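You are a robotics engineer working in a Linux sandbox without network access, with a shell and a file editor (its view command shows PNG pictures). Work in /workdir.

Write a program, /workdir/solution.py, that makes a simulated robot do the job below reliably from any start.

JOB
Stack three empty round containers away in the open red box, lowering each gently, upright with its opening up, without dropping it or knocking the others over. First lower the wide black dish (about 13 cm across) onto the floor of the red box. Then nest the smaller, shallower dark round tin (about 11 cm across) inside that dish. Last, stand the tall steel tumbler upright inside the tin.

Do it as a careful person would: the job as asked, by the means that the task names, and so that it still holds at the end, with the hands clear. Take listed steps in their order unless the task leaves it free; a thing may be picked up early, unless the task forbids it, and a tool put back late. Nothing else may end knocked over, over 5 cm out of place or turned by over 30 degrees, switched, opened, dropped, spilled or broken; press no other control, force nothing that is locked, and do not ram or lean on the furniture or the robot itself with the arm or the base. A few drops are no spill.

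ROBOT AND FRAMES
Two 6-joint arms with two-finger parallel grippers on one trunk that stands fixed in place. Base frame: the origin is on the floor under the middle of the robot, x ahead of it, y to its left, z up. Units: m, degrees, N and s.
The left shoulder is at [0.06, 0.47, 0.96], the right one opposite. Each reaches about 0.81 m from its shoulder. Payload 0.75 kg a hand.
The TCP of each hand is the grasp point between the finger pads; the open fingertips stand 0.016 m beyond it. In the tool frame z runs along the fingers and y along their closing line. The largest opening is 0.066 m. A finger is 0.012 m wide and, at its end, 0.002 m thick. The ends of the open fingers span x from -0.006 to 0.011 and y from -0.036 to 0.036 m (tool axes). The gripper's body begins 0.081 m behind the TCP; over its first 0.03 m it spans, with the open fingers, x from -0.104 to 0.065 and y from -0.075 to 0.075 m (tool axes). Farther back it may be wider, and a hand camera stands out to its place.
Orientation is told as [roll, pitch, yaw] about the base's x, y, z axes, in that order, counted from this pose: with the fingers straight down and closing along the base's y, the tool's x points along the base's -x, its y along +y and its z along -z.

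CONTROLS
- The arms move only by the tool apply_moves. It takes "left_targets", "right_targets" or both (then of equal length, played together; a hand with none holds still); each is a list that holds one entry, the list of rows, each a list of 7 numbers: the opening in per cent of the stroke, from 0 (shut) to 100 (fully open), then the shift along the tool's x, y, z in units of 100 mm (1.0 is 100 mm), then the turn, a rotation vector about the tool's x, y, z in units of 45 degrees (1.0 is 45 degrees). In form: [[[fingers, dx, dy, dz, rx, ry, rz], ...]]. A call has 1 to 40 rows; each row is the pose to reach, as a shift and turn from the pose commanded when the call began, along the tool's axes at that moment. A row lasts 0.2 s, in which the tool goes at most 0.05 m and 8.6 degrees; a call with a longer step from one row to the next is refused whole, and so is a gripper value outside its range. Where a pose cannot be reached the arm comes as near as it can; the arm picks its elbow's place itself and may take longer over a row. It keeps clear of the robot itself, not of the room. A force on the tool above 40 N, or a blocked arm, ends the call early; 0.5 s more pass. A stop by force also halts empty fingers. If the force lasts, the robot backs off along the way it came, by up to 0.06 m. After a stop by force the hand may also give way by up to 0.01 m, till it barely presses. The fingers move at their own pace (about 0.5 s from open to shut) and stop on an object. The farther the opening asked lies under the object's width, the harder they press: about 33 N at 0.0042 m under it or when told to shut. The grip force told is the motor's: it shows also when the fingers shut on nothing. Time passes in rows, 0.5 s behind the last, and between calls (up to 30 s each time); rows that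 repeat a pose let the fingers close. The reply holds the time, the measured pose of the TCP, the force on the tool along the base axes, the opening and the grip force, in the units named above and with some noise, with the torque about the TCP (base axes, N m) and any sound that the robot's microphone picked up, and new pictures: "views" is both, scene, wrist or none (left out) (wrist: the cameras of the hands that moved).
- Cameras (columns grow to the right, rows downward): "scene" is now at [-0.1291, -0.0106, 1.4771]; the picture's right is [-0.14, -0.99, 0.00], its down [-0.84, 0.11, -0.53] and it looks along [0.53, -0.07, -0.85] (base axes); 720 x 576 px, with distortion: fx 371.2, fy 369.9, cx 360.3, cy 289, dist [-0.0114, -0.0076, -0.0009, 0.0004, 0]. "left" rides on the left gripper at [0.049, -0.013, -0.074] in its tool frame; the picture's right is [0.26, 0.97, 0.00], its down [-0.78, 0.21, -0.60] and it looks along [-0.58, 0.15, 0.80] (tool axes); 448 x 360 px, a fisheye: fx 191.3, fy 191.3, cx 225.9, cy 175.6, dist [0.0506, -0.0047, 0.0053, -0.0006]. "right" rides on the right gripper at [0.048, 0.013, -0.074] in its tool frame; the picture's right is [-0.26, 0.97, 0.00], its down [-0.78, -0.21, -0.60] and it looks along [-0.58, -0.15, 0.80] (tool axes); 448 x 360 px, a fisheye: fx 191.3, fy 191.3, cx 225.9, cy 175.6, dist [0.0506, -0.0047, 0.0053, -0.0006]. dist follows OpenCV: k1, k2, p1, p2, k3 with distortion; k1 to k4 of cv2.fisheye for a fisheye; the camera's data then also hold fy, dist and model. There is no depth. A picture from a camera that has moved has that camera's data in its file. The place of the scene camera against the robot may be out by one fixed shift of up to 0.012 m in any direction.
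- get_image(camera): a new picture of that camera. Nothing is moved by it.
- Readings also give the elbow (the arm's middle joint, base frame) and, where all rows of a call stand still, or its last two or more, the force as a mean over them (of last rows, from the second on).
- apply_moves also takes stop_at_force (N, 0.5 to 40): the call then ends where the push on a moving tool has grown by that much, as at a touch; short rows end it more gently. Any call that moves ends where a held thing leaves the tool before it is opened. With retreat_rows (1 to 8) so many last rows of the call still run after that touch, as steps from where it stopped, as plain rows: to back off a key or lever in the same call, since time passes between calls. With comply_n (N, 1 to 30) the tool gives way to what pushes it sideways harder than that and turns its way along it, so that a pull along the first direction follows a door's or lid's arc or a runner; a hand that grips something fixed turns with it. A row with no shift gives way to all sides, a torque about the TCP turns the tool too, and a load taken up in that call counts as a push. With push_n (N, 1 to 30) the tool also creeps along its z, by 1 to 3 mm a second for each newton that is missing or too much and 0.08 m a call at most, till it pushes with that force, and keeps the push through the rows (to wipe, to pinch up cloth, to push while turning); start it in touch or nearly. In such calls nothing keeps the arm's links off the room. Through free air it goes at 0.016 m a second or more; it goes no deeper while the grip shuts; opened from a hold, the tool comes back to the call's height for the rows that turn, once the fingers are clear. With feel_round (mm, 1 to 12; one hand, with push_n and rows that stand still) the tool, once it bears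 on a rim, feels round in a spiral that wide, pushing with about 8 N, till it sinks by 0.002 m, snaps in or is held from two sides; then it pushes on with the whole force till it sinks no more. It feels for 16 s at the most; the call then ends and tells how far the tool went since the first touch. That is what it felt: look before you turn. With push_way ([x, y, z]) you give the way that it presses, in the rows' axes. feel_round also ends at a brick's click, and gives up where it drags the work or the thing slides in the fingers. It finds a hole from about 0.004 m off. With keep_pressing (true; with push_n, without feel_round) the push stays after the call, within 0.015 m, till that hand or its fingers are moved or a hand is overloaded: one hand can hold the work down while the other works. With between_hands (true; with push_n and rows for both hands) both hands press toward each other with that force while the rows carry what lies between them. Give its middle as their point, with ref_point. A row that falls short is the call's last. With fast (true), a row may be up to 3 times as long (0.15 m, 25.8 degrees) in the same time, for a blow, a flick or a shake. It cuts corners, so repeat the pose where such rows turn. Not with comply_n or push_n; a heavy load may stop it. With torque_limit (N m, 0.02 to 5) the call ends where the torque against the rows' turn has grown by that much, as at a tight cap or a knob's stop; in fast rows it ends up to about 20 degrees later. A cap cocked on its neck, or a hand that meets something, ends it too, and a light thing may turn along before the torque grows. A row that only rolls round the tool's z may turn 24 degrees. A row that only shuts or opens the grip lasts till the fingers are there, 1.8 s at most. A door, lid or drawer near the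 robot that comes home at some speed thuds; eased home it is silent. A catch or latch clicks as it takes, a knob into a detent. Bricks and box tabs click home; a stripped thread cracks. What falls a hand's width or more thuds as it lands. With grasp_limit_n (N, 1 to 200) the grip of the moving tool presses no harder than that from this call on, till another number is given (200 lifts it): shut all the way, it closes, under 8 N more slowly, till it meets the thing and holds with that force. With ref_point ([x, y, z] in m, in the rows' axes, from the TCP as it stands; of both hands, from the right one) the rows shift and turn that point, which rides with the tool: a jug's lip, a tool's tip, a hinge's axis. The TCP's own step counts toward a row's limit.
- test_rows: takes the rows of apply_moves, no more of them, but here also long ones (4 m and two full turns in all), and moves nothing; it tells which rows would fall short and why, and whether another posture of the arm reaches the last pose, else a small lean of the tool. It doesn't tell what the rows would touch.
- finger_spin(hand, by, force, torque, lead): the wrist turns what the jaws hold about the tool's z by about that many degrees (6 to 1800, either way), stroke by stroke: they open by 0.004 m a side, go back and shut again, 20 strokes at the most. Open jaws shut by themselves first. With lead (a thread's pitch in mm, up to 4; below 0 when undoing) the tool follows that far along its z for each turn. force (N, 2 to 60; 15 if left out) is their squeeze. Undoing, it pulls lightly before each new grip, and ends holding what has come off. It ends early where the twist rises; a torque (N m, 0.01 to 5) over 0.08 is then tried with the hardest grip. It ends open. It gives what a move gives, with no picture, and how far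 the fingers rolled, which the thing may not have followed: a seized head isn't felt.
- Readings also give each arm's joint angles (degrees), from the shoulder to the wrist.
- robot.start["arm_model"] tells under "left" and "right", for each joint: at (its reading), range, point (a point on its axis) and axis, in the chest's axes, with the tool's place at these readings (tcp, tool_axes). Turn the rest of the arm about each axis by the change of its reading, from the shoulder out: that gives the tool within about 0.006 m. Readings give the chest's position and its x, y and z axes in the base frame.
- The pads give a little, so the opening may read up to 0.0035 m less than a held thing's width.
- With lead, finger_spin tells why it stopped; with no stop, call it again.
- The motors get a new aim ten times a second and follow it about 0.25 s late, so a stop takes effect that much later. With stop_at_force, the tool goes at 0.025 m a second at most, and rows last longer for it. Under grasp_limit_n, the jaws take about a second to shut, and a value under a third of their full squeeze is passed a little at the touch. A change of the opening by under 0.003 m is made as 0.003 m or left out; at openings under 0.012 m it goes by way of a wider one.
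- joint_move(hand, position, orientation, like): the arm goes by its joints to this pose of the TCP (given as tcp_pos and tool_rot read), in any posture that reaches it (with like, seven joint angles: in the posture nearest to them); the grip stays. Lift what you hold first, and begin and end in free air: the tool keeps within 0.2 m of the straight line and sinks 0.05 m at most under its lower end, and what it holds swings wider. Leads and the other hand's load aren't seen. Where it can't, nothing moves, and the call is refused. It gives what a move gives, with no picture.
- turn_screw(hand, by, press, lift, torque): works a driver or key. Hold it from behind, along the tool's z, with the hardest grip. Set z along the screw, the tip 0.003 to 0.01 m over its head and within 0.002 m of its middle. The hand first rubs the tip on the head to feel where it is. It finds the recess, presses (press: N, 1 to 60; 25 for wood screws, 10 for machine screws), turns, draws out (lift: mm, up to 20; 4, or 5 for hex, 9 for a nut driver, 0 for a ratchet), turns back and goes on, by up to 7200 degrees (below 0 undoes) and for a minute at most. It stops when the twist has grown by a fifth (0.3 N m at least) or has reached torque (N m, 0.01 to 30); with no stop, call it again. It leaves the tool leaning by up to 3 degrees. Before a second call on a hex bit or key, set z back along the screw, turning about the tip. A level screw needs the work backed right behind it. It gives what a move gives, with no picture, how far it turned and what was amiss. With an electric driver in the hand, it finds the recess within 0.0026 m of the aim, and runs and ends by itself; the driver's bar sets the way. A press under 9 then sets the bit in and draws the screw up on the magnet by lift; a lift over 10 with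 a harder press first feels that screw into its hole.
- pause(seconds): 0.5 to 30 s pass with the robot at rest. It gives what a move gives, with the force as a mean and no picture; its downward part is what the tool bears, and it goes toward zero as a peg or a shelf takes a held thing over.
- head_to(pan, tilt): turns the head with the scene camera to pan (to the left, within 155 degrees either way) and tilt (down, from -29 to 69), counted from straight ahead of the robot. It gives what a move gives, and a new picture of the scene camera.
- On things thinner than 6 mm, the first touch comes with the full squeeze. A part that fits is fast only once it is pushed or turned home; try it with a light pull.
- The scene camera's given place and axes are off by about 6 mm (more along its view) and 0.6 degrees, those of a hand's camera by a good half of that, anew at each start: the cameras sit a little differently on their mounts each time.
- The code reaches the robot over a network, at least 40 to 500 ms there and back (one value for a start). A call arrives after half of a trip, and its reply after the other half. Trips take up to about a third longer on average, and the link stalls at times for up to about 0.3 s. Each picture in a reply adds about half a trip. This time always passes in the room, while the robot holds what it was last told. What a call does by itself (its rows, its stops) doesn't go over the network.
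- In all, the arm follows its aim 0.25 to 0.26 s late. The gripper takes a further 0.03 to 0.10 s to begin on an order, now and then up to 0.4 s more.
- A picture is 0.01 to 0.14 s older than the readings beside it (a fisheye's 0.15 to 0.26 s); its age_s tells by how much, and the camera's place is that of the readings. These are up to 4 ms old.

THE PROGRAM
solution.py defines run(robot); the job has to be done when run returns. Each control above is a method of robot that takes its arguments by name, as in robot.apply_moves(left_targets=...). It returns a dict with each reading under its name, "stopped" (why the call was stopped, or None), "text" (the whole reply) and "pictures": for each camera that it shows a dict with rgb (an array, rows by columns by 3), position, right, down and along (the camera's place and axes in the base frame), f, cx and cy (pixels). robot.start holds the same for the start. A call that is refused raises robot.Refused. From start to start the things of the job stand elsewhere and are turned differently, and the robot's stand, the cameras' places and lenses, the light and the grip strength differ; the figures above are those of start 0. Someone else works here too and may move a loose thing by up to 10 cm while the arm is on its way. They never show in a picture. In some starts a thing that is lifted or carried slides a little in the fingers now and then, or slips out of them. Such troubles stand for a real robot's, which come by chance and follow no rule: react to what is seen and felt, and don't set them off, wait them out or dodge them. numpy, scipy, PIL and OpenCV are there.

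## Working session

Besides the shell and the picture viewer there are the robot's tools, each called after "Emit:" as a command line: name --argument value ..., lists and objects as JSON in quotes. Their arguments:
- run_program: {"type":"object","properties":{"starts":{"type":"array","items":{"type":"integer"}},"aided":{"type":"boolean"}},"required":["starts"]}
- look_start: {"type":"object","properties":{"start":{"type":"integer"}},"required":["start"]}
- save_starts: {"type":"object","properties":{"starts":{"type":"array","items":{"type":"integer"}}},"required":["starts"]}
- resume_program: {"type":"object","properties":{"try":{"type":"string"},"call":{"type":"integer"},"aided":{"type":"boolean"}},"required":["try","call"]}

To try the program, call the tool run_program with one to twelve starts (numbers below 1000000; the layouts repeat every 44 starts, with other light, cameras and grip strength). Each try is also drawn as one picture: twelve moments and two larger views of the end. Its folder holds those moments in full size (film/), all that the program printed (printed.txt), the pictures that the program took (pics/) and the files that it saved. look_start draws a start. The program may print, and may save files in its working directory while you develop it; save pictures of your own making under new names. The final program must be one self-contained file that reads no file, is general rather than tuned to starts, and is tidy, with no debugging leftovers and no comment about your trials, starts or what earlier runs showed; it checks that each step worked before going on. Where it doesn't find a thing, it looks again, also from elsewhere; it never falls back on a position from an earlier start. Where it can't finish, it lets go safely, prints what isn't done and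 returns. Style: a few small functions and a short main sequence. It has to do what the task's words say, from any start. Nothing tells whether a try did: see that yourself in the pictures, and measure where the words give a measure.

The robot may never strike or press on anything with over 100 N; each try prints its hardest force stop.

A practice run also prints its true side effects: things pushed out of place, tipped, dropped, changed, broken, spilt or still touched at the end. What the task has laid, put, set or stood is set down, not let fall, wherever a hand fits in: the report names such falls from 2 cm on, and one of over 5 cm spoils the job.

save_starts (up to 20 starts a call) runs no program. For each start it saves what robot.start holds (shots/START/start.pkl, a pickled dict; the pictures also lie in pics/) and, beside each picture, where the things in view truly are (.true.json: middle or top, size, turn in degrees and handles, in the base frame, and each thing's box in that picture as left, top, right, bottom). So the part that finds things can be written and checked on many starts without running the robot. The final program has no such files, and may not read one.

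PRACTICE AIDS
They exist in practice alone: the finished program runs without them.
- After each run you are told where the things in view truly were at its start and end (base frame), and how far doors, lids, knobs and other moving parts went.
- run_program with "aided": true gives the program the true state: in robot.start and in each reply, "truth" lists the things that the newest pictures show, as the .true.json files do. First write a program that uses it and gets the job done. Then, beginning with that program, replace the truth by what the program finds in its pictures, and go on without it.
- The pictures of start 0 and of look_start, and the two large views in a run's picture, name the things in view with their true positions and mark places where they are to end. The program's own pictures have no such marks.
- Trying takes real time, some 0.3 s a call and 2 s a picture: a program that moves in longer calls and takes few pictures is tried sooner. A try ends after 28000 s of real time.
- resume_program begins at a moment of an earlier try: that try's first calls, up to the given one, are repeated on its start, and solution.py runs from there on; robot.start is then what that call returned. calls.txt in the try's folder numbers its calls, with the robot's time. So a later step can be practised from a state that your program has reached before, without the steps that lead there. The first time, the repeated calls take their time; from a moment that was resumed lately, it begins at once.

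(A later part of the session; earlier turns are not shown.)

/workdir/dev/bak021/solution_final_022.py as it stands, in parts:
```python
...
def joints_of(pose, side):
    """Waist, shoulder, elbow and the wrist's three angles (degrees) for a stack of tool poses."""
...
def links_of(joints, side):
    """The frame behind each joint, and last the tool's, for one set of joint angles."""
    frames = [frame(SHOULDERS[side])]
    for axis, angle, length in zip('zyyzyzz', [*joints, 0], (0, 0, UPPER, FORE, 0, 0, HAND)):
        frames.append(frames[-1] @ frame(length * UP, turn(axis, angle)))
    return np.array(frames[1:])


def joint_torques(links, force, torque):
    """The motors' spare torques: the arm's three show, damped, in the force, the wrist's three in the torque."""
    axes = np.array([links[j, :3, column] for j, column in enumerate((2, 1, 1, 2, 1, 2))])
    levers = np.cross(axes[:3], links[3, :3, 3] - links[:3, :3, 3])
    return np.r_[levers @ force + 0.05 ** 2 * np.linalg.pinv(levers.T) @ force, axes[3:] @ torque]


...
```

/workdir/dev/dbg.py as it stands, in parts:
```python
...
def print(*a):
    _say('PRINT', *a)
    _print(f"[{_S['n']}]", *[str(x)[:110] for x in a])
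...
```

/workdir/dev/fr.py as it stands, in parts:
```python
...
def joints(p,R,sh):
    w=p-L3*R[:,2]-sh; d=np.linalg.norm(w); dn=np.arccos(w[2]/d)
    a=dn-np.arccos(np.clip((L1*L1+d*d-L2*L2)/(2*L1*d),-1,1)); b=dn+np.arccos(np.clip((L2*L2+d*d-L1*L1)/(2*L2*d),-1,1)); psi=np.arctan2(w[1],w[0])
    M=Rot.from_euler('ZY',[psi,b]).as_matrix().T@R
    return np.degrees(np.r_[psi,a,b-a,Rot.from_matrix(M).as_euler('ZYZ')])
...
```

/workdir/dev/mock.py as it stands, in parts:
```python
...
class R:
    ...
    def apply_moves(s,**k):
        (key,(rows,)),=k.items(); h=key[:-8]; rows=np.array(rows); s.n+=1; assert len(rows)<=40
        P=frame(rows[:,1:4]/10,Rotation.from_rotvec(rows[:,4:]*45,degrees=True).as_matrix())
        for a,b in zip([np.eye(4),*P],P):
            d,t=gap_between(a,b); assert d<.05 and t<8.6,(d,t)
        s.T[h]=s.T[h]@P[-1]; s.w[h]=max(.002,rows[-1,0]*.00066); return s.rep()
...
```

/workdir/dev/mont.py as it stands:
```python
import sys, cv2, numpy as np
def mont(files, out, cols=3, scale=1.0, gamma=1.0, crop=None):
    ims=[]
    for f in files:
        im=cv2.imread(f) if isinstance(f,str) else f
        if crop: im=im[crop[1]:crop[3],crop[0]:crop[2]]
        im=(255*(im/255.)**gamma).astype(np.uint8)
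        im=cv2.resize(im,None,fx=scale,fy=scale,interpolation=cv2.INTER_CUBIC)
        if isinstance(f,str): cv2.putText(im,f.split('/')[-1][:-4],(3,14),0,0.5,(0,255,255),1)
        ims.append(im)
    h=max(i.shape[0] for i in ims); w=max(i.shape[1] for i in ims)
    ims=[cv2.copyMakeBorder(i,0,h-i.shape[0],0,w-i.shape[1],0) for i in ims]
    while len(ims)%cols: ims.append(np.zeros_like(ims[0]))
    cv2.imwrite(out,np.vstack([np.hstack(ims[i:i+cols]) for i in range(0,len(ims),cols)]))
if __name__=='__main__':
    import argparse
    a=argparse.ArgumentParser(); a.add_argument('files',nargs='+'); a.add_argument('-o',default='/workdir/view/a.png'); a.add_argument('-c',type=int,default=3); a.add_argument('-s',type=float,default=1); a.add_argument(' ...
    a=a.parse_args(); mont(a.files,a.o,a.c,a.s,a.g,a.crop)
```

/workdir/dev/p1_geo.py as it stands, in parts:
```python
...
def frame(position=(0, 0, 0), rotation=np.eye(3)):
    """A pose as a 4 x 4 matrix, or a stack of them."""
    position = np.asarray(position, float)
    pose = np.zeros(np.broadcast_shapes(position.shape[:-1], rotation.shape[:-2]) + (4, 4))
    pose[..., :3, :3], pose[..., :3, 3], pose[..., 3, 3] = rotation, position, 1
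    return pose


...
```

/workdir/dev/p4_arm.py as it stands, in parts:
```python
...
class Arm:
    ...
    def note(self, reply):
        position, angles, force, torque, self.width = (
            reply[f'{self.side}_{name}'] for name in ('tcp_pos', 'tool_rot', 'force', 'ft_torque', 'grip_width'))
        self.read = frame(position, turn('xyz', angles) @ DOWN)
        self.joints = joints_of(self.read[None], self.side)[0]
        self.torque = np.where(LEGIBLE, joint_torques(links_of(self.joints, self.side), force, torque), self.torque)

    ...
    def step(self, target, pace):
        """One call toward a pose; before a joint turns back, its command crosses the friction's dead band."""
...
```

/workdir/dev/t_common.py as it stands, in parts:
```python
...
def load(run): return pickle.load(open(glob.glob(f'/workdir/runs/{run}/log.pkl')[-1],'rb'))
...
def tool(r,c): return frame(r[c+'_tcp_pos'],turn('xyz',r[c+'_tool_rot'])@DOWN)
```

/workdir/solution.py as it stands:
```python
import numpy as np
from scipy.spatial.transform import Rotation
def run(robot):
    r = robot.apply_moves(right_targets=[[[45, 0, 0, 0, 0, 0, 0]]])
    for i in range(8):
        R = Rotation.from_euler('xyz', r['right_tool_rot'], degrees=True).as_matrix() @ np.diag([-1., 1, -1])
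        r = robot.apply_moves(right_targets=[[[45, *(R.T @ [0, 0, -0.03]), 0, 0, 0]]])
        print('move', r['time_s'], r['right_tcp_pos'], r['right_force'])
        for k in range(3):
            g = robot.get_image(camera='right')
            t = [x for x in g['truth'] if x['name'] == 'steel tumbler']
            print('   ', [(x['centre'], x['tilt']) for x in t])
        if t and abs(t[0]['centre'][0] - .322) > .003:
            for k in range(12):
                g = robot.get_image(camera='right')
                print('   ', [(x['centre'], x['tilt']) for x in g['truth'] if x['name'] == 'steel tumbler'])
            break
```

View /workdir/view/a.png

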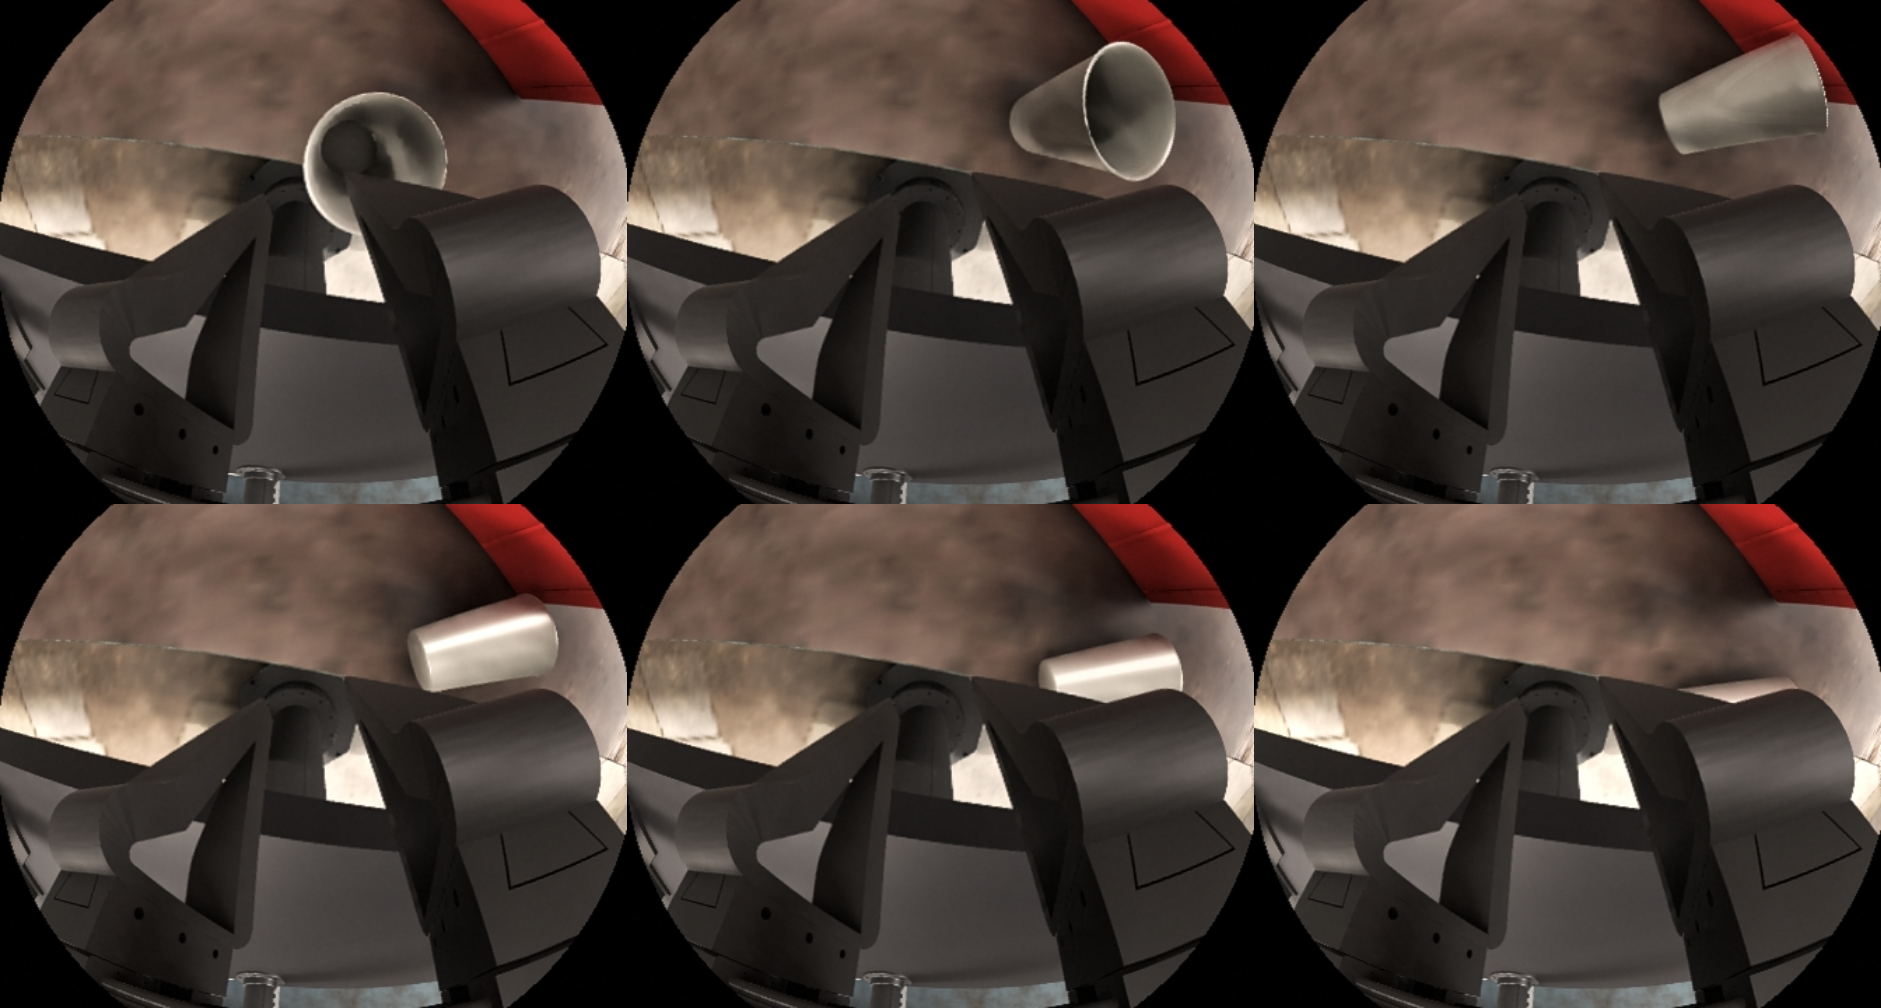

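```bash
cd /workdir/dev; cp bak021/solution_final_022.py ../solution.py; cat mock.py; cat > t44.py <<'E'
from t_common import *
for d in sorted(glob.glob('/workdir/runs/0[12][0-9]_*/log.pkl')):
    name=d.split('/')[-2]
    if name<'016': continue
    L=pickle.load(open(d,'rb')); prev={}
    for t,r in L:
        if t!='apply_moves': continue
        k=list(r['kw'])[0]; h=k.split('_')[0]; P=tool(r,h); q=joints_of(P[None],h)[0]
        tau=joint_torques(links_of(q,h),r[h+'_force'],r[h+'_ft_torque'])[[1,2]]
        if r['stopped'] and h in prev:
            q0,t0,s0,z0=prev[h]
            print(name,r['n'],h[0],r['stopped'][11:17],'of',len(r['kw'][k][0]),'after stop' if s0 else '          ','q',q0[1:3],'->',q[1:3],'tau',t0,tau,'z %.0f %.0f'%(z0,1000*P[2,3]),'w %.1f'%(1000*r[h+'_grip_width']))
        prev[h]=q,tau,bool(r['stopped']),1000*P[2,3]
E
python t44.py
```

```text
# a crude stand-in for the robot, only to catch coding errors before a real try
from t_common import *
L=load('008_start103'); start=L[0][1]; sv=[r for t,r in L if t=='survey'][0]
class R:
    Refused=Exception
    def __init__(s):
        s.start=start; s.T={h:tool(start,h) for h in SHOULDERS}; s.w={h:.066 for h in SHOULDERS}; s.n=0
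    def rep(s):
        d={'stopped':None}
        for h,T in s.T.items(): d.update({h+'_tcp_pos':T[:3,3].tolist(),h+'_tool_rot':Rotation.from_matrix(T[:3,:3]@DOWN).as_euler('xyz',degrees=True).tolist(),h+'_force':[0,0,0],h+'_ft_torque':[0,0,0],h+'_grip_width':s.w[h]})
        return d
    def apply_moves(s,**k):
        (key,(rows,)),=k.items(); h=key[:-8]; rows=np.array(rows); s.n+=1; assert len(rows)<=40
        P=frame(rows[:,1:4]/10,Rotation.from_rotvec(rows[:,4:]*45,degrees=True).as_matrix())
        for a,b in zip([np.eye(4),*P],P):
            d,t=gap_between(a,b); assert d<.05 and t<8.6,(d,t)
        s.T[h]=s.T[h]@P[-1]; s.w[h]=max(.002,rows[-1,0]*.00066); return s.rep()
    def head_to(s,**k): return {'pictures':sv['pictures']}
    def get_image(s,camera):
        if camera=='scene': return {'pictures':sv['pictures']}
        p=dict(start['pictures'][camera]); C=s.T[camera]@np.linalg.inv(tool(start,camera))@camera_of(p)
        p.update(position=C[:3,3],right=C[:3,0],down=C[:3,1],along=C[:3,2]); return {'pictures':{camera:p}}
FRICTION[:]=0
f0=Bench.fit
def fit(b,v,t,r,**k): f=f0(b,v,t,r,**k); return Fit(b.poses[t],.9,100,np.eye(6)*1e-6)
Bench.fit=fit
r=R(); run(r); print(r.n)
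016_start34 108 l row 1  of 4            q [64.2 22.5] -> [64.  22.6] tau [3.5 2.9] [-0.4  0.2] z 928 929 w 53.8
016_start36 212 r row 3  of 7            q [74.3 22.4] -> [73.8 22.5] tau [-4.3  1.3] [-1.1  1.9] z 854 859 w 6.2
016_start36 214 r row 10 of 19 after stop q [73.8 22.5] -> [66.2 24.2] tau [-1.1  1.9] [0.5 2. ] z 859 930 w 6.2
016_start37 18 r row 3  of 31            q [61.2 20.1] -> [59.4 21.4] tau [-3.2 -0.1] [-2.4 -2.4] z 961 973 w 65.9
016_start37 165 l row 4  of 4            q [31.9 74.9] -> [31.3 76.6] tau [-6.3  2.2] [-1.9  1.6] z 946 940 w 29.9
016_start37 167 l row 2  of 2            q [31.2 77. ] -> [31.1 77. ] tau [-10.9  -6. ] [-2.1  0.5] z 938 939 w 29.9
016_start37 169 l row 2  of 2            q [31.1 77.4] -> [31.1 77.3] tau [-11.5  -4.8] [-2.  0.] z 937 938 w 29.9
016_start37 174 l row 21 of 21            q [-14.1  98.1] -> [32.  74.4] tau [2.4 1.4] [-0.5 -1.5] z 1091 951 w 65.9
016_start37 175 l row 3  of 3 after stop q [32.  74.4] -> [32.5 72.6] tau [-0.5 -1.5] [-2.7 -1.7] z 951 958 w 65.9
016_start37 178 l row 19 of 19            q [-13.9  98.2] -> [32.8 72.2] tau [ 2.8 -1.4] [-2.  -2.1] z 1089 957 w 65.9
016_start37 179 l row 2  of 2 after stop q [32.8 72.2] -> [32.7 72.2] tau [-2.  -2.1] [-2.1  0. ] z 957 958 w 65.9
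016_start37 182 l row 18 of 18            q [-13.2  97.4] -> [32.8 72.2] tau [ 2.7 -1.2] [-1.8 -3. ] z 1090 957 w 65.9
016_start37 183 l row 2  of 2 after stop q [32.8 72.2] -> [32.8 72.1] tau [-1.8 -3. ] [-1.7 -0. ] z 957 959 w 65.9
016_start37 186 l row 18 of 18            q [-12.9  97.3] -> [32.7 72.8] tau [ 3.1 -1.1] [-1.9 -2.3] z 1089 956 w 65.9
016_start37 187 l row 2  of 2 after stop q [32.7 72.8] -> [32.8 72.4] tau [-1.9 -2.3] [-2.2  0.4] z 956 957 w 65.9
016_start37 190 l row 18 of 18            q [-13.5  98. ] -> [32.6 72.5] tau [ 2.8 -1.7] [-1.5 -3.1] z 1088 957 w 65.9
016_start37 191 l row 2  of 2 after stop q [32.6 72.5] -> [32.7 71.9] tau [-1.5 -3.1] [-1.3  0.3] z 957 960 w 65.9
016_start37 194 l row 18 of 18            q [-13.1  97.4] -> [32.6 72.8] tau [ 2.7 -1.4] [-1.7 -3.1] z 1089 956 w 65.9
016_start37 195 l row 2  of 2 after stop q [32.6 72.8] -> [32.7 72.3] tau [-1.7 -3.1] [-2.1  0.2] z 956 958 w 65.9
016_start37 198 l row 19 of 19            q [-13.5  97.8] -> [32.8 72.5] tau [ 2.9 -1.3] [-2.3 -2.8] z 1089 956 w 65.9
016_start37 199 l row 2  of 2 after stop q [32.8 72.5] -> [32.8 72.3] tau [-2.3 -2.8] [-1.9  0.1] z 956 958 w 65.9
016_start37 202 l row 18 of 18            q [-13.2  97.4] -> [32.8 72.4] tau [ 2.8 -1.3] [-1.7 -2.3] z 1090 956 w 65.9
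016_start37 203 l row 2  of 2 after stop q [32.8 72.4] -> [32.7 72.3] tau [-1.7 -2.3] [-1.4  0.2] z 956 958 w 65.9
016_start37 206 l row 18 of 18            q [-13.   97.5] -> [32.8 72.3] tau [ 2.5 -1.7] [-1.8 -2.9] z 1088 957 w 65.9
016_start37 208 l row 2  of 2            q [32.8 72.1] -> [32.7 72.1] tau [-10.6   1.3] [-1.3  0. ] z 958 959 w 65.9
016_start37 210 l row 2  of 2            q [32.8 72.2] -> [32.8 72. ] tau [-10.3   1.4] [-2.4 -0.8] z 958 959 w 65.9
016_start37 215 l row 4  of 6            q [32.8 72.1] -> [32.6 72.3] tau [-10.3   0.2] [-1.6  0.8] z 958 958 w 29.9
016_start37 216 l row 5  of 5 after stop q [32.6 72.3] -> [32.3 73.3] tau [-1.6  0.8] [-1.9  1.5] z 958 954 w 29.9
017_start3 102 l row 3  of 5            q [65.2 22. ] -> [64.6 23. ] tau [-2.4  3. ] [-1.4  2. ] z 913 914 w 3.1
018_start572032 73 r row 3  of 13            q [63.5 21. ] -> [61.6 22. ] tau [-3.   2.5] [-3.  -0.5] z 935 949 w 29.7
020_start3 108 l row 2  of 4            q [64.1 23.6] -> [63.6 24. ] tau [4.  2.5] [ 0.5 -0.6] z 915 919 w 66.1
023_start180436 140 r row 4  of 4            q [62.9 26. ] -> [62.8 26.5] tau [-1.3 -1.4] [ 1.  -0.3] z 909 908 w 2.0
023_start180436 250 r row 3  of 31            q [58.5 21.8] -> [57.1 22.2] tau [-3.5  2.1] [-2.5 -2.4] z 973 986 w 66.1
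023_start396012 137 l row 7  of 16            q [75.8 25. ] -> [69.2 25.5] tau [6.8 3.7] [-0.4  0.6] z 809 877 w 2.6
023_start396012 138 l row 3  of 8 after stop q [69.2 25.5] -> [68.5 27.5] tau [-0.4  0.6] [-2.   1.5] z 877 873 w 2.6
023_start396012 140 l row 2  of 2            q [65.1 22.5] -> [64.3 22.6] tau [6.2 3.3] [-0.6  1.9] z 935 944 w 2.6
023_start396012 141 l row 4  of 31 after stop q [64.3 22.6] -> [63.3 23.1] tau [-0.6  1.9] [-2.3  2. ] z 944 950 w 2.6
023_start396012 142 l row 4  of 31 after stop q [63.3 23.1] -> [60.5 23.8] tau [-2.3  2. ] [-2.6  1.6] z 950 975 w 2.6
023_start396012 143 l row 7  of 31 after stop q [60.5 23.8] -> [54.5 23.1] tau [-2.6  1.6] [-2.4 -1.3] z 975 1038 w 2.6
023_start396012 144 l row 4  of 31 after stop q [54.5 23.1] -> [53.4 23.2] tau [-2.4 -1.3] [-2.2  0.4] z 1038 1048 w 2.6
023_start396012 145 l row 4  of 31 after stop q [53.4 23.2] -> [52.6 24. ] tau [-2.2  0.4] [-2.9  2.2] z 1048 1051 w 2.6
023_start396012 201 l row 4  of 5            q [62.3 24.4] -> [62.3 25.3] tau [-2.1  1.4] [0.4 1.5] z 922 917 w 1.9
```

```bash
cd /workdir/dev; cat > t45.py <<'E'
from t_common import *
L=load(sys.argv[1]); ns=list(map(int,sys.argv[2:])); prev={}
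for t,r in L:
    if t!='apply_moves': continue
    k=list(r['kw'])[0]; h=k.split('_')[0]; P=tool(r,h); q=joints_of(P[None],h)[0]
    tau=joint_torques(links_of(q,h),r[h+'_force'],r[h+'_ft_torque'])*LEGIBLE
    if r['n'] in ns:
        q0,t0=prev[h]; C=links_of(q0-COMPLIANCE*t0,h)[-1]; rows=np.array(r['kw'][k][0])
        Q=joints_of(C@frame(rows[:,1:4]/10,Rotation.from_rotvec(rows[:,4:]*45,degrees=True).as_matrix()),h)
        print(r['n'],r['stopped'] and r['stopped'][:18],'q0',q0[:5],'tau0',t0[[1,2,4]],'F',r[h+'_force'],'-> q',q[:5],'tau',tau[[1,2,4]], r[h+'_joint angles'])
        for x in Q[:9]: print('      dq',(x-q0)[:5])
    prev[h]=q,tau
E
python t45.py 023_start396012 135 137 138 139 140 141 144 201
```

```text
135 None q0 [-59.8  77.1  25.7 -20.7  49.5] tau0 [-2.5 -1.3 -0.3] F [0.5, 3.5, -11.6] -> q [-59.8  75.8  25.  -19.9  52.7] tau [ 6.8  3.7 -0.2] [59.8, 64.8, 0.0, 35.8, 19.8, 52.9, -58.3]
      dq [-0.  -1.5 -0.5  0.2  0.2]
      dq [-0.  -1.9 -0.5  0.3  0.6]
      dq [-0.  -2.3 -0.6  0.4  1. ]
      dq [-0.  -2.6 -0.6  0.6  1.4]
      dq [-0.  -3.  -0.7  0.7  1.8]
      dq [-0.  -3.3 -0.8  0.8  2.2]
      dq [-0.  -3.7 -0.9  0.9  2.6]
137 stopped in row 7 ( q0 [-59.8  75.8  25.  -19.9  52.7] tau0 [ 6.8  3.7 -0.2] F [-3.8, 6.2, -0.6] -> q [-59.9  69.2  25.5 -19.4  57.4] tau [-0.4  0.6  0.3] [59.9, 58.1, 0.0, 36.5, 19.3, 57.6, -57.7]
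      dq [-0.  -4.1 -0.8  0.1  1.3]
      dq [-0.  -5.4 -0.9  0.1  2.4]
      dq [-0.  -6.7 -0.9  0.2  3.5]
      dq [-0.  -7.9 -0.9  0.3  4.6]
      dq [-0.  -9.2 -0.9  0.3  5.7]
      dq [-0.  -6.4  0.3  0.3  5.2]
      dq [-0.  -6.4  2.3  0.6  2.1]
      dq [-0.  -7.8  1.5  0.6  2.6]
      dq [-0.  -8.7  1.4  0.8  3.2]
138 stopped in row 3 ( q0 [-59.9  69.2  25.5 -19.4  57.4] tau0 [-0.4  0.6  0.3] F [-10.6, 18.5, -0.2] -> q [-59.8  68.5  27.5 -19.5  56.7] tau [-2.   1.5  0.2] [59.8, 57.3, 0.0, 38.5, 19.5, 56.8, -57.7]
      dq [ 0.3 -1.5 -0.5  0.   0.2]
      dq [ 0.3 -2.3 -0.6  0.2  0.6]
      dq [ 0.3 -3.1 -0.7  0.3  1.1]
      dq [ 0.3 -3.9 -1.   0.5  1.6]
      dq [ 0.3 -4.5 -1.4  0.7  2.2]
      dq [ 0.4 -5.1 -2.   0.9  2.9]
      dq [ 0.4 -5.6 -2.7  1.2  3.6]
      dq [ 0.4 -6.1 -3.6  1.4  4.4]
139 None q0 [-59.8  68.5  27.5 -19.5  56.7] tau0 [-2.   1.5  0.2] F [-0.8, -0.4, -10.7] -> q [-59.7  65.1  22.5 -18.1  63.9] tau [ 6.2  3.3 -0.2] [59.8, 53.9, 0.0, 33.6, 18.0, 63.9, -54.9]
      dq [ 0.  -1.5 -0.5  0.   0.2]
      dq [ 0.  -2.2 -0.8  0.2  0.9]
      dq [ 0.  -2.8 -1.1  0.3  1.6]
      dq [ 0.  -3.5 -1.6  0.5  2.4]
      dq [ 0.  -4.  -2.2  0.7  3.2]
      dq [ 0.  -4.5 -2.9  0.8  4. ]
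      dq [-0.  -4.9 -3.7  1.   5. ]
      dq [-0.  -5.2 -4.7  1.2  6. ]
      dq [-0.  -5.5 -5.8  1.4  7.1]
140 stopped in row 2 ( q0 [-59.7  65.1  22.5 -18.1  63.9] tau0 [ 6.2  3.3 -0.2] F [-9.3, 16.4, -4.6] -> q [-59.8  64.3  22.6 -17.9  63.2] tau [-0.6  1.9 -0.2] [59.8, 53.1, 0.0, 33.6, 17.9, 63.4, -54.8]
      dq [ 0.  -2.6 -0.7  0.  -0.2]
      dq [-0.1 -3.2 -1.  -0.  -0.5]
141 stopped in row 4 ( q0 [-59.8  64.3  22.6 -17.9  63.2] tau0 [-0.6  1.9 -0.2] F [-13.5, 24.2, -4.5] -> q [-59.7  63.3  23.1 -18.   64.3] tau [-2.3  2.   0.4] [59.7, 52.1, 0.0, 34.2, 17.9, 64.5, -54.7]
      dq [ 0.  -1.5 -0.4 -0.2  0.2]
      dq [ 0.2 -2.9 -0.4 -0.4  1.7]
      dq [ 0.4 -4.3 -0.4 -0.6  3.2]
      dq [ 0.6 -5.8 -0.4 -0.8  4.8]
      dq [ 0.8 -7.2 -0.4 -0.9  6.3]
      dq [ 0.9 -8.6 -0.4 -1.1  7.8]
      dq [  1.1 -10.   -0.4  -1.3   9.3]
      dq [  1.3 -11.5  -0.4  -1.5  10.8]
      dq [  1.5 -12.9  -0.4  -1.7  12.4]
144 stopped in row 4 ( q0 [-58.7  54.5  23.1 -18.9  72.9] tau0 [-2.4 -1.3  0.4] F [-6.2, 11.5, -2.5] -> q [-58.7  53.4  23.2 -19.   73.7] tau [-2.2  0.4  0.4] [58.6, 42.3, 0.0, 34.4, 19.0, 73.8, -56.1]
      dq [-0.  -1.5 -0.3  0.   0.2]
      dq [ 0.2 -2.8 -0.3 -0.2  1.7]
      dq [ 0.4 -4.2 -0.3 -0.3  3.2]
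      dq [ 0.6 -5.6 -0.3 -0.5  4.6]
      dq [ 0.9 -6.9 -0.3 -0.7  6.1]
      dq [ 1.1 -8.3 -0.3 -0.8  7.6]
      dq [ 1.3 -9.7 -0.3 -1.   9. ]
      dq [  1.5 -11.   -0.3  -1.1  10.5]
      dq [  1.7 -12.4  -0.3  -1.3  12. ]
201 stopped in row 4 ( q0 [-43.6  62.3  24.4  -4.4  87. ] tau0 [-2.1  1.4 -0.3] F [-7.3, 8.4, -4.0] -> q [-43.5  62.3  25.3  -4.1  86. ] tau [0.4 1.5 0. ] [43.4, 51.1, 0.0, 36.5, 4.2, 86.1, 17.6]
      dq [-0.  -1.5 -0.3  0.2 -0.2]
      dq [ 0.  -1.7 -0.3  0.2 -0.2]
      dq [ 0.  -0.3  0.3  0.2 -0.2]
      dq [ 0.1 -0.3  2.   0.3 -2. ]
      dq [ 0.1 -0.3  3.6  0.3 -3.8]
```

```bash
cd /workdir/dev; cat > probe_stop.py <<'E'


def run(robot):
    arm = Arm.__new__(Arm)
    arm.robot, arm.side, arm.grip, arm.cup, arm.hold = robot, 'left', SHUT, None, None
    arm.error, arm.doubt, arm.torque, arm.stops = np.zeros(6), np.eye(6), np.zeros(6), 0
    arm.note(robot.start)
    print('start', arm.joints.round(1), arm.torque.round(1))
    arm.torque[:] = 0
    target = frame((0.38, 0.435, 1.08), arm.read[:3, :3])
    for i in range(8):
        arm.stops = -10
        arm.step(target, 0.025)
        print(i, 'stopped' if arm.stops else 'ok', arm.joints.round(1), arm.torque.round(1), (1000 * arm.read[:3, 3]).round())
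        if arm.stops: arm.torque[:] = 0
        else: break
E
cat p[1-7]_*.py probe_stop.py > ../solution.py
```

```text
(no output)
```

Emit:
resume_program --try "023_start396012" --call 140

```text
start 396012: the program ran to its end; ended at 330 s after 3 calls; force stops 5, the hardest at 40 N; side effects: dark bowl is still touched; picture: runs/026_start396012/film.png
truly, at the start (base frame, m): black parts dish middle [0.439, -0.184, 0.773], turned 122.0 degrees; scrap box middle [0.47, 0.064, 0.812], turned 132.0 degrees; round tin middle [0.416, 0.297, 0.766], turned -180.0 degrees; steel tumbler middle [0.569, 0.334, 0.807], turned 31.0 degrees
truly, at the end (base frame, m): black parts dish middle [0.412, -0.047, 0.976], turned 122.0 degrees; scrap box middle [0.47, 0.064, 0.812], turned 132.0 degrees; round tin middle [0.416, 0.297, 0.766], turned -180.0 degrees; steel tumbler middle [0.569, 0.334, 0.807], turned 31.0 degrees
truly, parts that move: cooler motor shaft turns from 0 (shut) to 360 (open) degrees: -0 at the start, -0 to -0 on the way, -0 at the end; tester dial turns from 0 (shut) to 110 (open) degrees: 0 at the start, 0 to 0 on the way, 0 at the end
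start [-59.8  64.3  22.5 -17.9  63.3  54.7] [ 0.  -1.   1.8  0.  -0.2  0. ]
0 stopped [-59.1  60.3  23.6 -18.7  67.1  55.9] [-0.3 -1.9  3.   0.1  0.4  0. ] [ 348. -126.  978.]
1 stopped [-58.9  59.2  24.2 -18.8  67.7  56. ] [-0.3 -2.7  0.8  0.1  0.4  0. ] [ 348. -122.  986.]
2 ok [-52.7  37.4  60.1 -24.7  56.7  68. ] [-0.3 -0.4 -1.7  0.1  0.4  0. ] [351. -28. 999.]
```

Emit:
resume_program --try "023_start396012" --call 143

```text
start 396012: the program ran to its end; ended at 332 s after 1 calls; force stops 4, the hardest at 40 N; side effects: dark bowl is still touched; dark bowl does not stay where it was left; picture: runs/027_start396012/film.png
truly, at the start (base frame, m): black parts dish middle [0.439, -0.184, 0.773], turned 122.0 degrees; scrap box middle [0.47, 0.064, 0.812], turned 132.0 degrees; round tin middle [0.416, 0.297, 0.766], turned -180.0 degrees; steel tumbler middle [0.569, 0.334, 0.807], turned 31.0 degrees
truly, at the end (base frame, m): black parts dish middle [0.407, -0.032, 1.021], turned 120.0 degrees; scrap box middle [0.47, 0.064, 0.812], turned 132.0 degrees; round tin middle [0.416, 0.297, 0.766], turned -180.0 degrees; steel tumbler middle [0.569, 0.334, 0.807], turned 31.0 degrees
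start [-58.7  54.4  23.3 -18.9  72.8  56.2] [ 0.  -2.3 -1.2  0.   0.4  0. ]
0 ok [-51.6  33.   58.8 -24.7  62.5  68.9] [-0.3 -0.2 -1.5  0.1  0.4  0. ] [ 346.  -10. 1043.]
```

```bash
cd /workdir/dev; cat > probe_stop.py <<'E'


def run(robot):
    arm = Arm.__new__(Arm)
    arm.robot, arm.side, arm.grip, arm.cup, arm.hold = robot, 'left', SHUT, None, None
    arm.error, arm.doubt, arm.torque, arm.stops = np.zeros(6), np.eye(6), np.zeros(6), 0
    np.set_printoptions(suppress=True, linewidth=200)
    def show(tag, r):
        arm.note(r)
        tau = joint_torques(links_of(arm.joints, 'left'), r['left_force'], r['left_ft_torque'])
        print(tag, 'STOP' if r['stopped'] else '', arm.joints.round(2)[:5], tau.round(1)[:5], r['left_force'], r['left_joint angles'])
    show('start', robot.start)
    print([j['range'] for j in robot.start['arm_model']['left']['joints']] if 'arm_model' in robot.start else '')
    show('pause', robot.pause(seconds=1))
    show('zero', robot.apply_moves(left_targets=[[[0] * 7] * 3]))
    q = arm.joints.copy()
    for dq in [(0, -0.3)] * 2 + [(-1, 0)] * 8:
        q2 = q.copy(); q2[1:3] += dq; q2[4] -= sum(dq)
        s = np.linalg.inv(links_of(q, 'left')[-1]) @ links_of(q2, 'left')[-1]
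        row = [0, *(s[:3, 3] * 10), *(Rotation.from_matrix(s[:3, :3]).as_rotvec(degrees=True) / 45)]
        r = robot.apply_moves(left_targets=[[row] * 3]); show(f'{q2[1]:.2f} {q2[2]:.2f}', r)
        q = arm.joints.copy() if r['stopped'] else q2
E
cat p[1-7]_*.py probe_stop.py > ../solution.py; python - <<'E'
import pickle
s=pickle.load(open(__import__('glob').glob('/workdir/shots/*/start.pkl')[0],'rb'))
print(s['arm_model']['left'])
E
```

```text
{'at': [49.05, -1.64, 0.0, 78.62, 0.14, 103.66, 48.97], 'range': [[-175.0, 175.0], [-104.0, 70.0], [0.0, 0.0], [2.0, 178.0], [-175.0, 175.0], [-105.0, 126.0], [-175.0, 175.0]], 'point': [[0.06, 0.47, -0.048], [0.06, 0.47, 0.0], [0.06, 0.47, 0.0], [0.0934, 0.4315, 0.3016], [0.2211, 0.2844, 0.3466], [0.285, 0.2108, 0.3692], [0.284, 0.2115, 0.2644]], 'axis': [[0.0, 0.0, -1.0], [0.7552, 0.6555, 0.0], [0.0, 0.0, 0.0], [0.7552, 0.6555, 0.0], [-0.6386, 0.7358, -0.2253], [0.7556, 0.6551, -0.0023], [0.0091, -0.0069, 0.9999]], 'slides': [False, False, False, False, False, False, False], 'tcp': [0.2832, 0.2122, 0.1694], 'tool_axes': [[-1.0, 0.001, 0.0083], [0.001, 1.0, 0.0069], [-0.0083, 0.0069, -0.9999]]}
```

Emit:
resume_program --try "023_start396012" --call 140

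```text
start 396012: the program crashed; ended at 320 s after 0 calls; force stops 1, the hardest at 40 N; side effects: dark bowl is still touched; dark bowl does not stay where it was left; picture: runs/028_start396012/film.png
truly, at the start (base frame, m): black parts dish middle [0.439, -0.184, 0.773], turned 122.0 degrees; scrap box middle [0.47, 0.064, 0.812], turned 132.0 degrees; round tin middle [0.416, 0.297, 0.766], turned -180.0 degrees; steel tumbler middle [0.569, 0.334, 0.807], turned 31.0 degrees
truly, at the end (base frame, m): black parts dish middle [0.415, -0.158, 0.922], turned 124.0 degrees; scrap box middle [0.47, 0.064, 0.812], turned 132.0 degrees; round tin middle [0.416, 0.297, 0.766], turned -180.0 degrees; steel tumbler middle [0.569, 0.334, 0.807], turned 31.0 degrees
start STOP [-59.8   64.33  22.54 -17.88  63.26] [ 0.2 -1.   1.8 -0.2 -0.2] [-9.8, 17.4, -4.2] [59.8, 53.1, 0.0, 33.6, 17.9, 63.4, -54.8]
Traceback (most recent call last):
  File "solution.py", line 1105, in run
    print([j['range'] for j in robot.start['arm_model']['left']['joints']] if 'arm_model' in robot.start else '')
                               ~~~~~~~~~~~~~~~~~~~~~~~~~~~~~~~~^^^^^^^^^^
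KeyError: 'joints'
```

```bash
cd /workdir/dev; sed -i "/arm_model/d" probe_stop.py; cat p[1-7]_*.py probe_stop.py > ../solution.py
```

```text
(no output)
```

Emit:
resume_program --try "023_start396012" --call 140

```text
start 396012: the program ran to its end; ended at 336 s after 12 calls; force stops 4, the hardest at 40 N; side effects: dark bowl is still touched; picture: runs/029_start396012/film.png
truly, at the start (base frame, m): black parts dish middle [0.439, -0.184, 0.773], turned 122.0 degrees; scrap box middle [0.47, 0.064, 0.812], turned 132.0 degrees; round tin middle [0.416, 0.297, 0.766], turned -180.0 degrees; steel tumbler middle [0.569, 0.334, 0.807], turned 31.0 degrees
truly, at the end (base frame, m): black parts dish middle [0.399, -0.139, 0.911], turned 122.0 degrees; scrap box middle [0.47, 0.064, 0.812], turned 132.0 degrees; round tin middle [0.416, 0.297, 0.766], turned -180.0 degrees; steel tumbler middle [0.569, 0.334, 0.807], turned 31.0 degrees
start STOP [-59.8   64.33  22.54 -17.88  63.26] [ 0.2 -1.   1.8 -0.2 -0.2] [-9.8, 17.4, -4.2] [59.8, 53.1, 0.0, 33.6, 17.9, 63.4, -54.8]
pause  [-59.78  64.38  22.54 -17.97  63.31] [ 0.4 -0.4 -1.3 -0.1  0.4] [5.2, -7.7, 3.5] [59.8, 53.2, 0.0, 33.7, 17.9, 63.4, -54.8]
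zero  [-59.81  64.37  22.55 -17.95  63.3 ] [ 0.5  0.3 -0.8 -0.1  0.3] [4.7, -6.4, 1.8] [59.8, 53.2, 0.0, 33.7, 17.9, 63.3, -54.8]
64.37 22.25  [-59.85  64.33  22.64 -17.8   63.25] [ 0.2  0.9  0.5 -0.2 -0.2] [-0.1, 0.7, -1.7] [59.8, 53.2, 0.0, 33.8, 17.9, 63.3, -54.7]
64.37 21.95  [-59.81  64.25  22.84 -17.89  63.43] [ 0.   0.4  2.5 -0.1 -0.2] [-9.7, 16.8, -6.4] [59.8, 53.2, 0.0, 33.8, 17.8, 63.6, -54.6]
63.37 21.95  [-59.81  64.28  22.77 -17.85  64.34] [-0.4  3.2  1.5  0.  -0.2] [0.2, -1.8, -5.0] [59.8, 53.2, 0.0, 33.7, 17.8, 64.6, -54.6]
62.37 21.95 STOP [-59.83  64.25  22.76 -17.8   65.18] [ 0.4 -0.8  2.1 -0.2 -0.2] [-10.4, 19.3, -5.1] [59.8, 53.0, 0.0, 34.1, 17.8, 65.1, -54.6]
63.25 22.76  [-59.82  64.14  22.76 -17.62  66.08] [ 0.8  2.3  1.7 -0.1 -0.1] [-0.6, 3.8, -5.1] [59.8, 52.9, 0.0, 33.9, 17.6, 66.2, -54.1]
62.25 22.76 STOP [-59.83  64.06  23.34 -17.53  66.81] [ 0.1 -0.3  2.8 -0.2 -0.2] [-12.4, 21.7, -6.8] [59.8, 52.8, 0.0, 34.6, 17.5, 66.8, -54.2]
63.06 23.34  [-59.84  63.94  23.6  -17.8   67.38] [-0.5  3.1  0.5  0.1 -0.3] [4.3, -9.1, -2.4] [59.8, 52.8, 0.0, 34.6, 17.8, 67.6, -54.2]
62.06 23.34  [-59.81  63.84  23.81 -17.91  68.27] [-0.3  6.1  1.2 -0.1 -0.2] [8.6, -15.7, -5.5] [59.8, 52.8, 0.0, 34.6, 17.8, 68.5, -54.3]
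61.06 23.34 STOP [-59.81  62.76  24.22 -17.88  68.75] [ 0.2 -2.1  3.1  0.  -0.2] [-17.9, 31.6, -7.5] [59.8, 51.7, 0.0, 35.0, 17.8, 69.0, -54.2]
61.76 24.22  [-59.8   62.94  24.4  -17.85  69.28] [ 0.4  3.3 -1.5 -0.   0.4] [14.8, -24.0, 2.7] [59.8, 51.8, 0.0, 35.3, 17.8, 69.5, -54.0]
```

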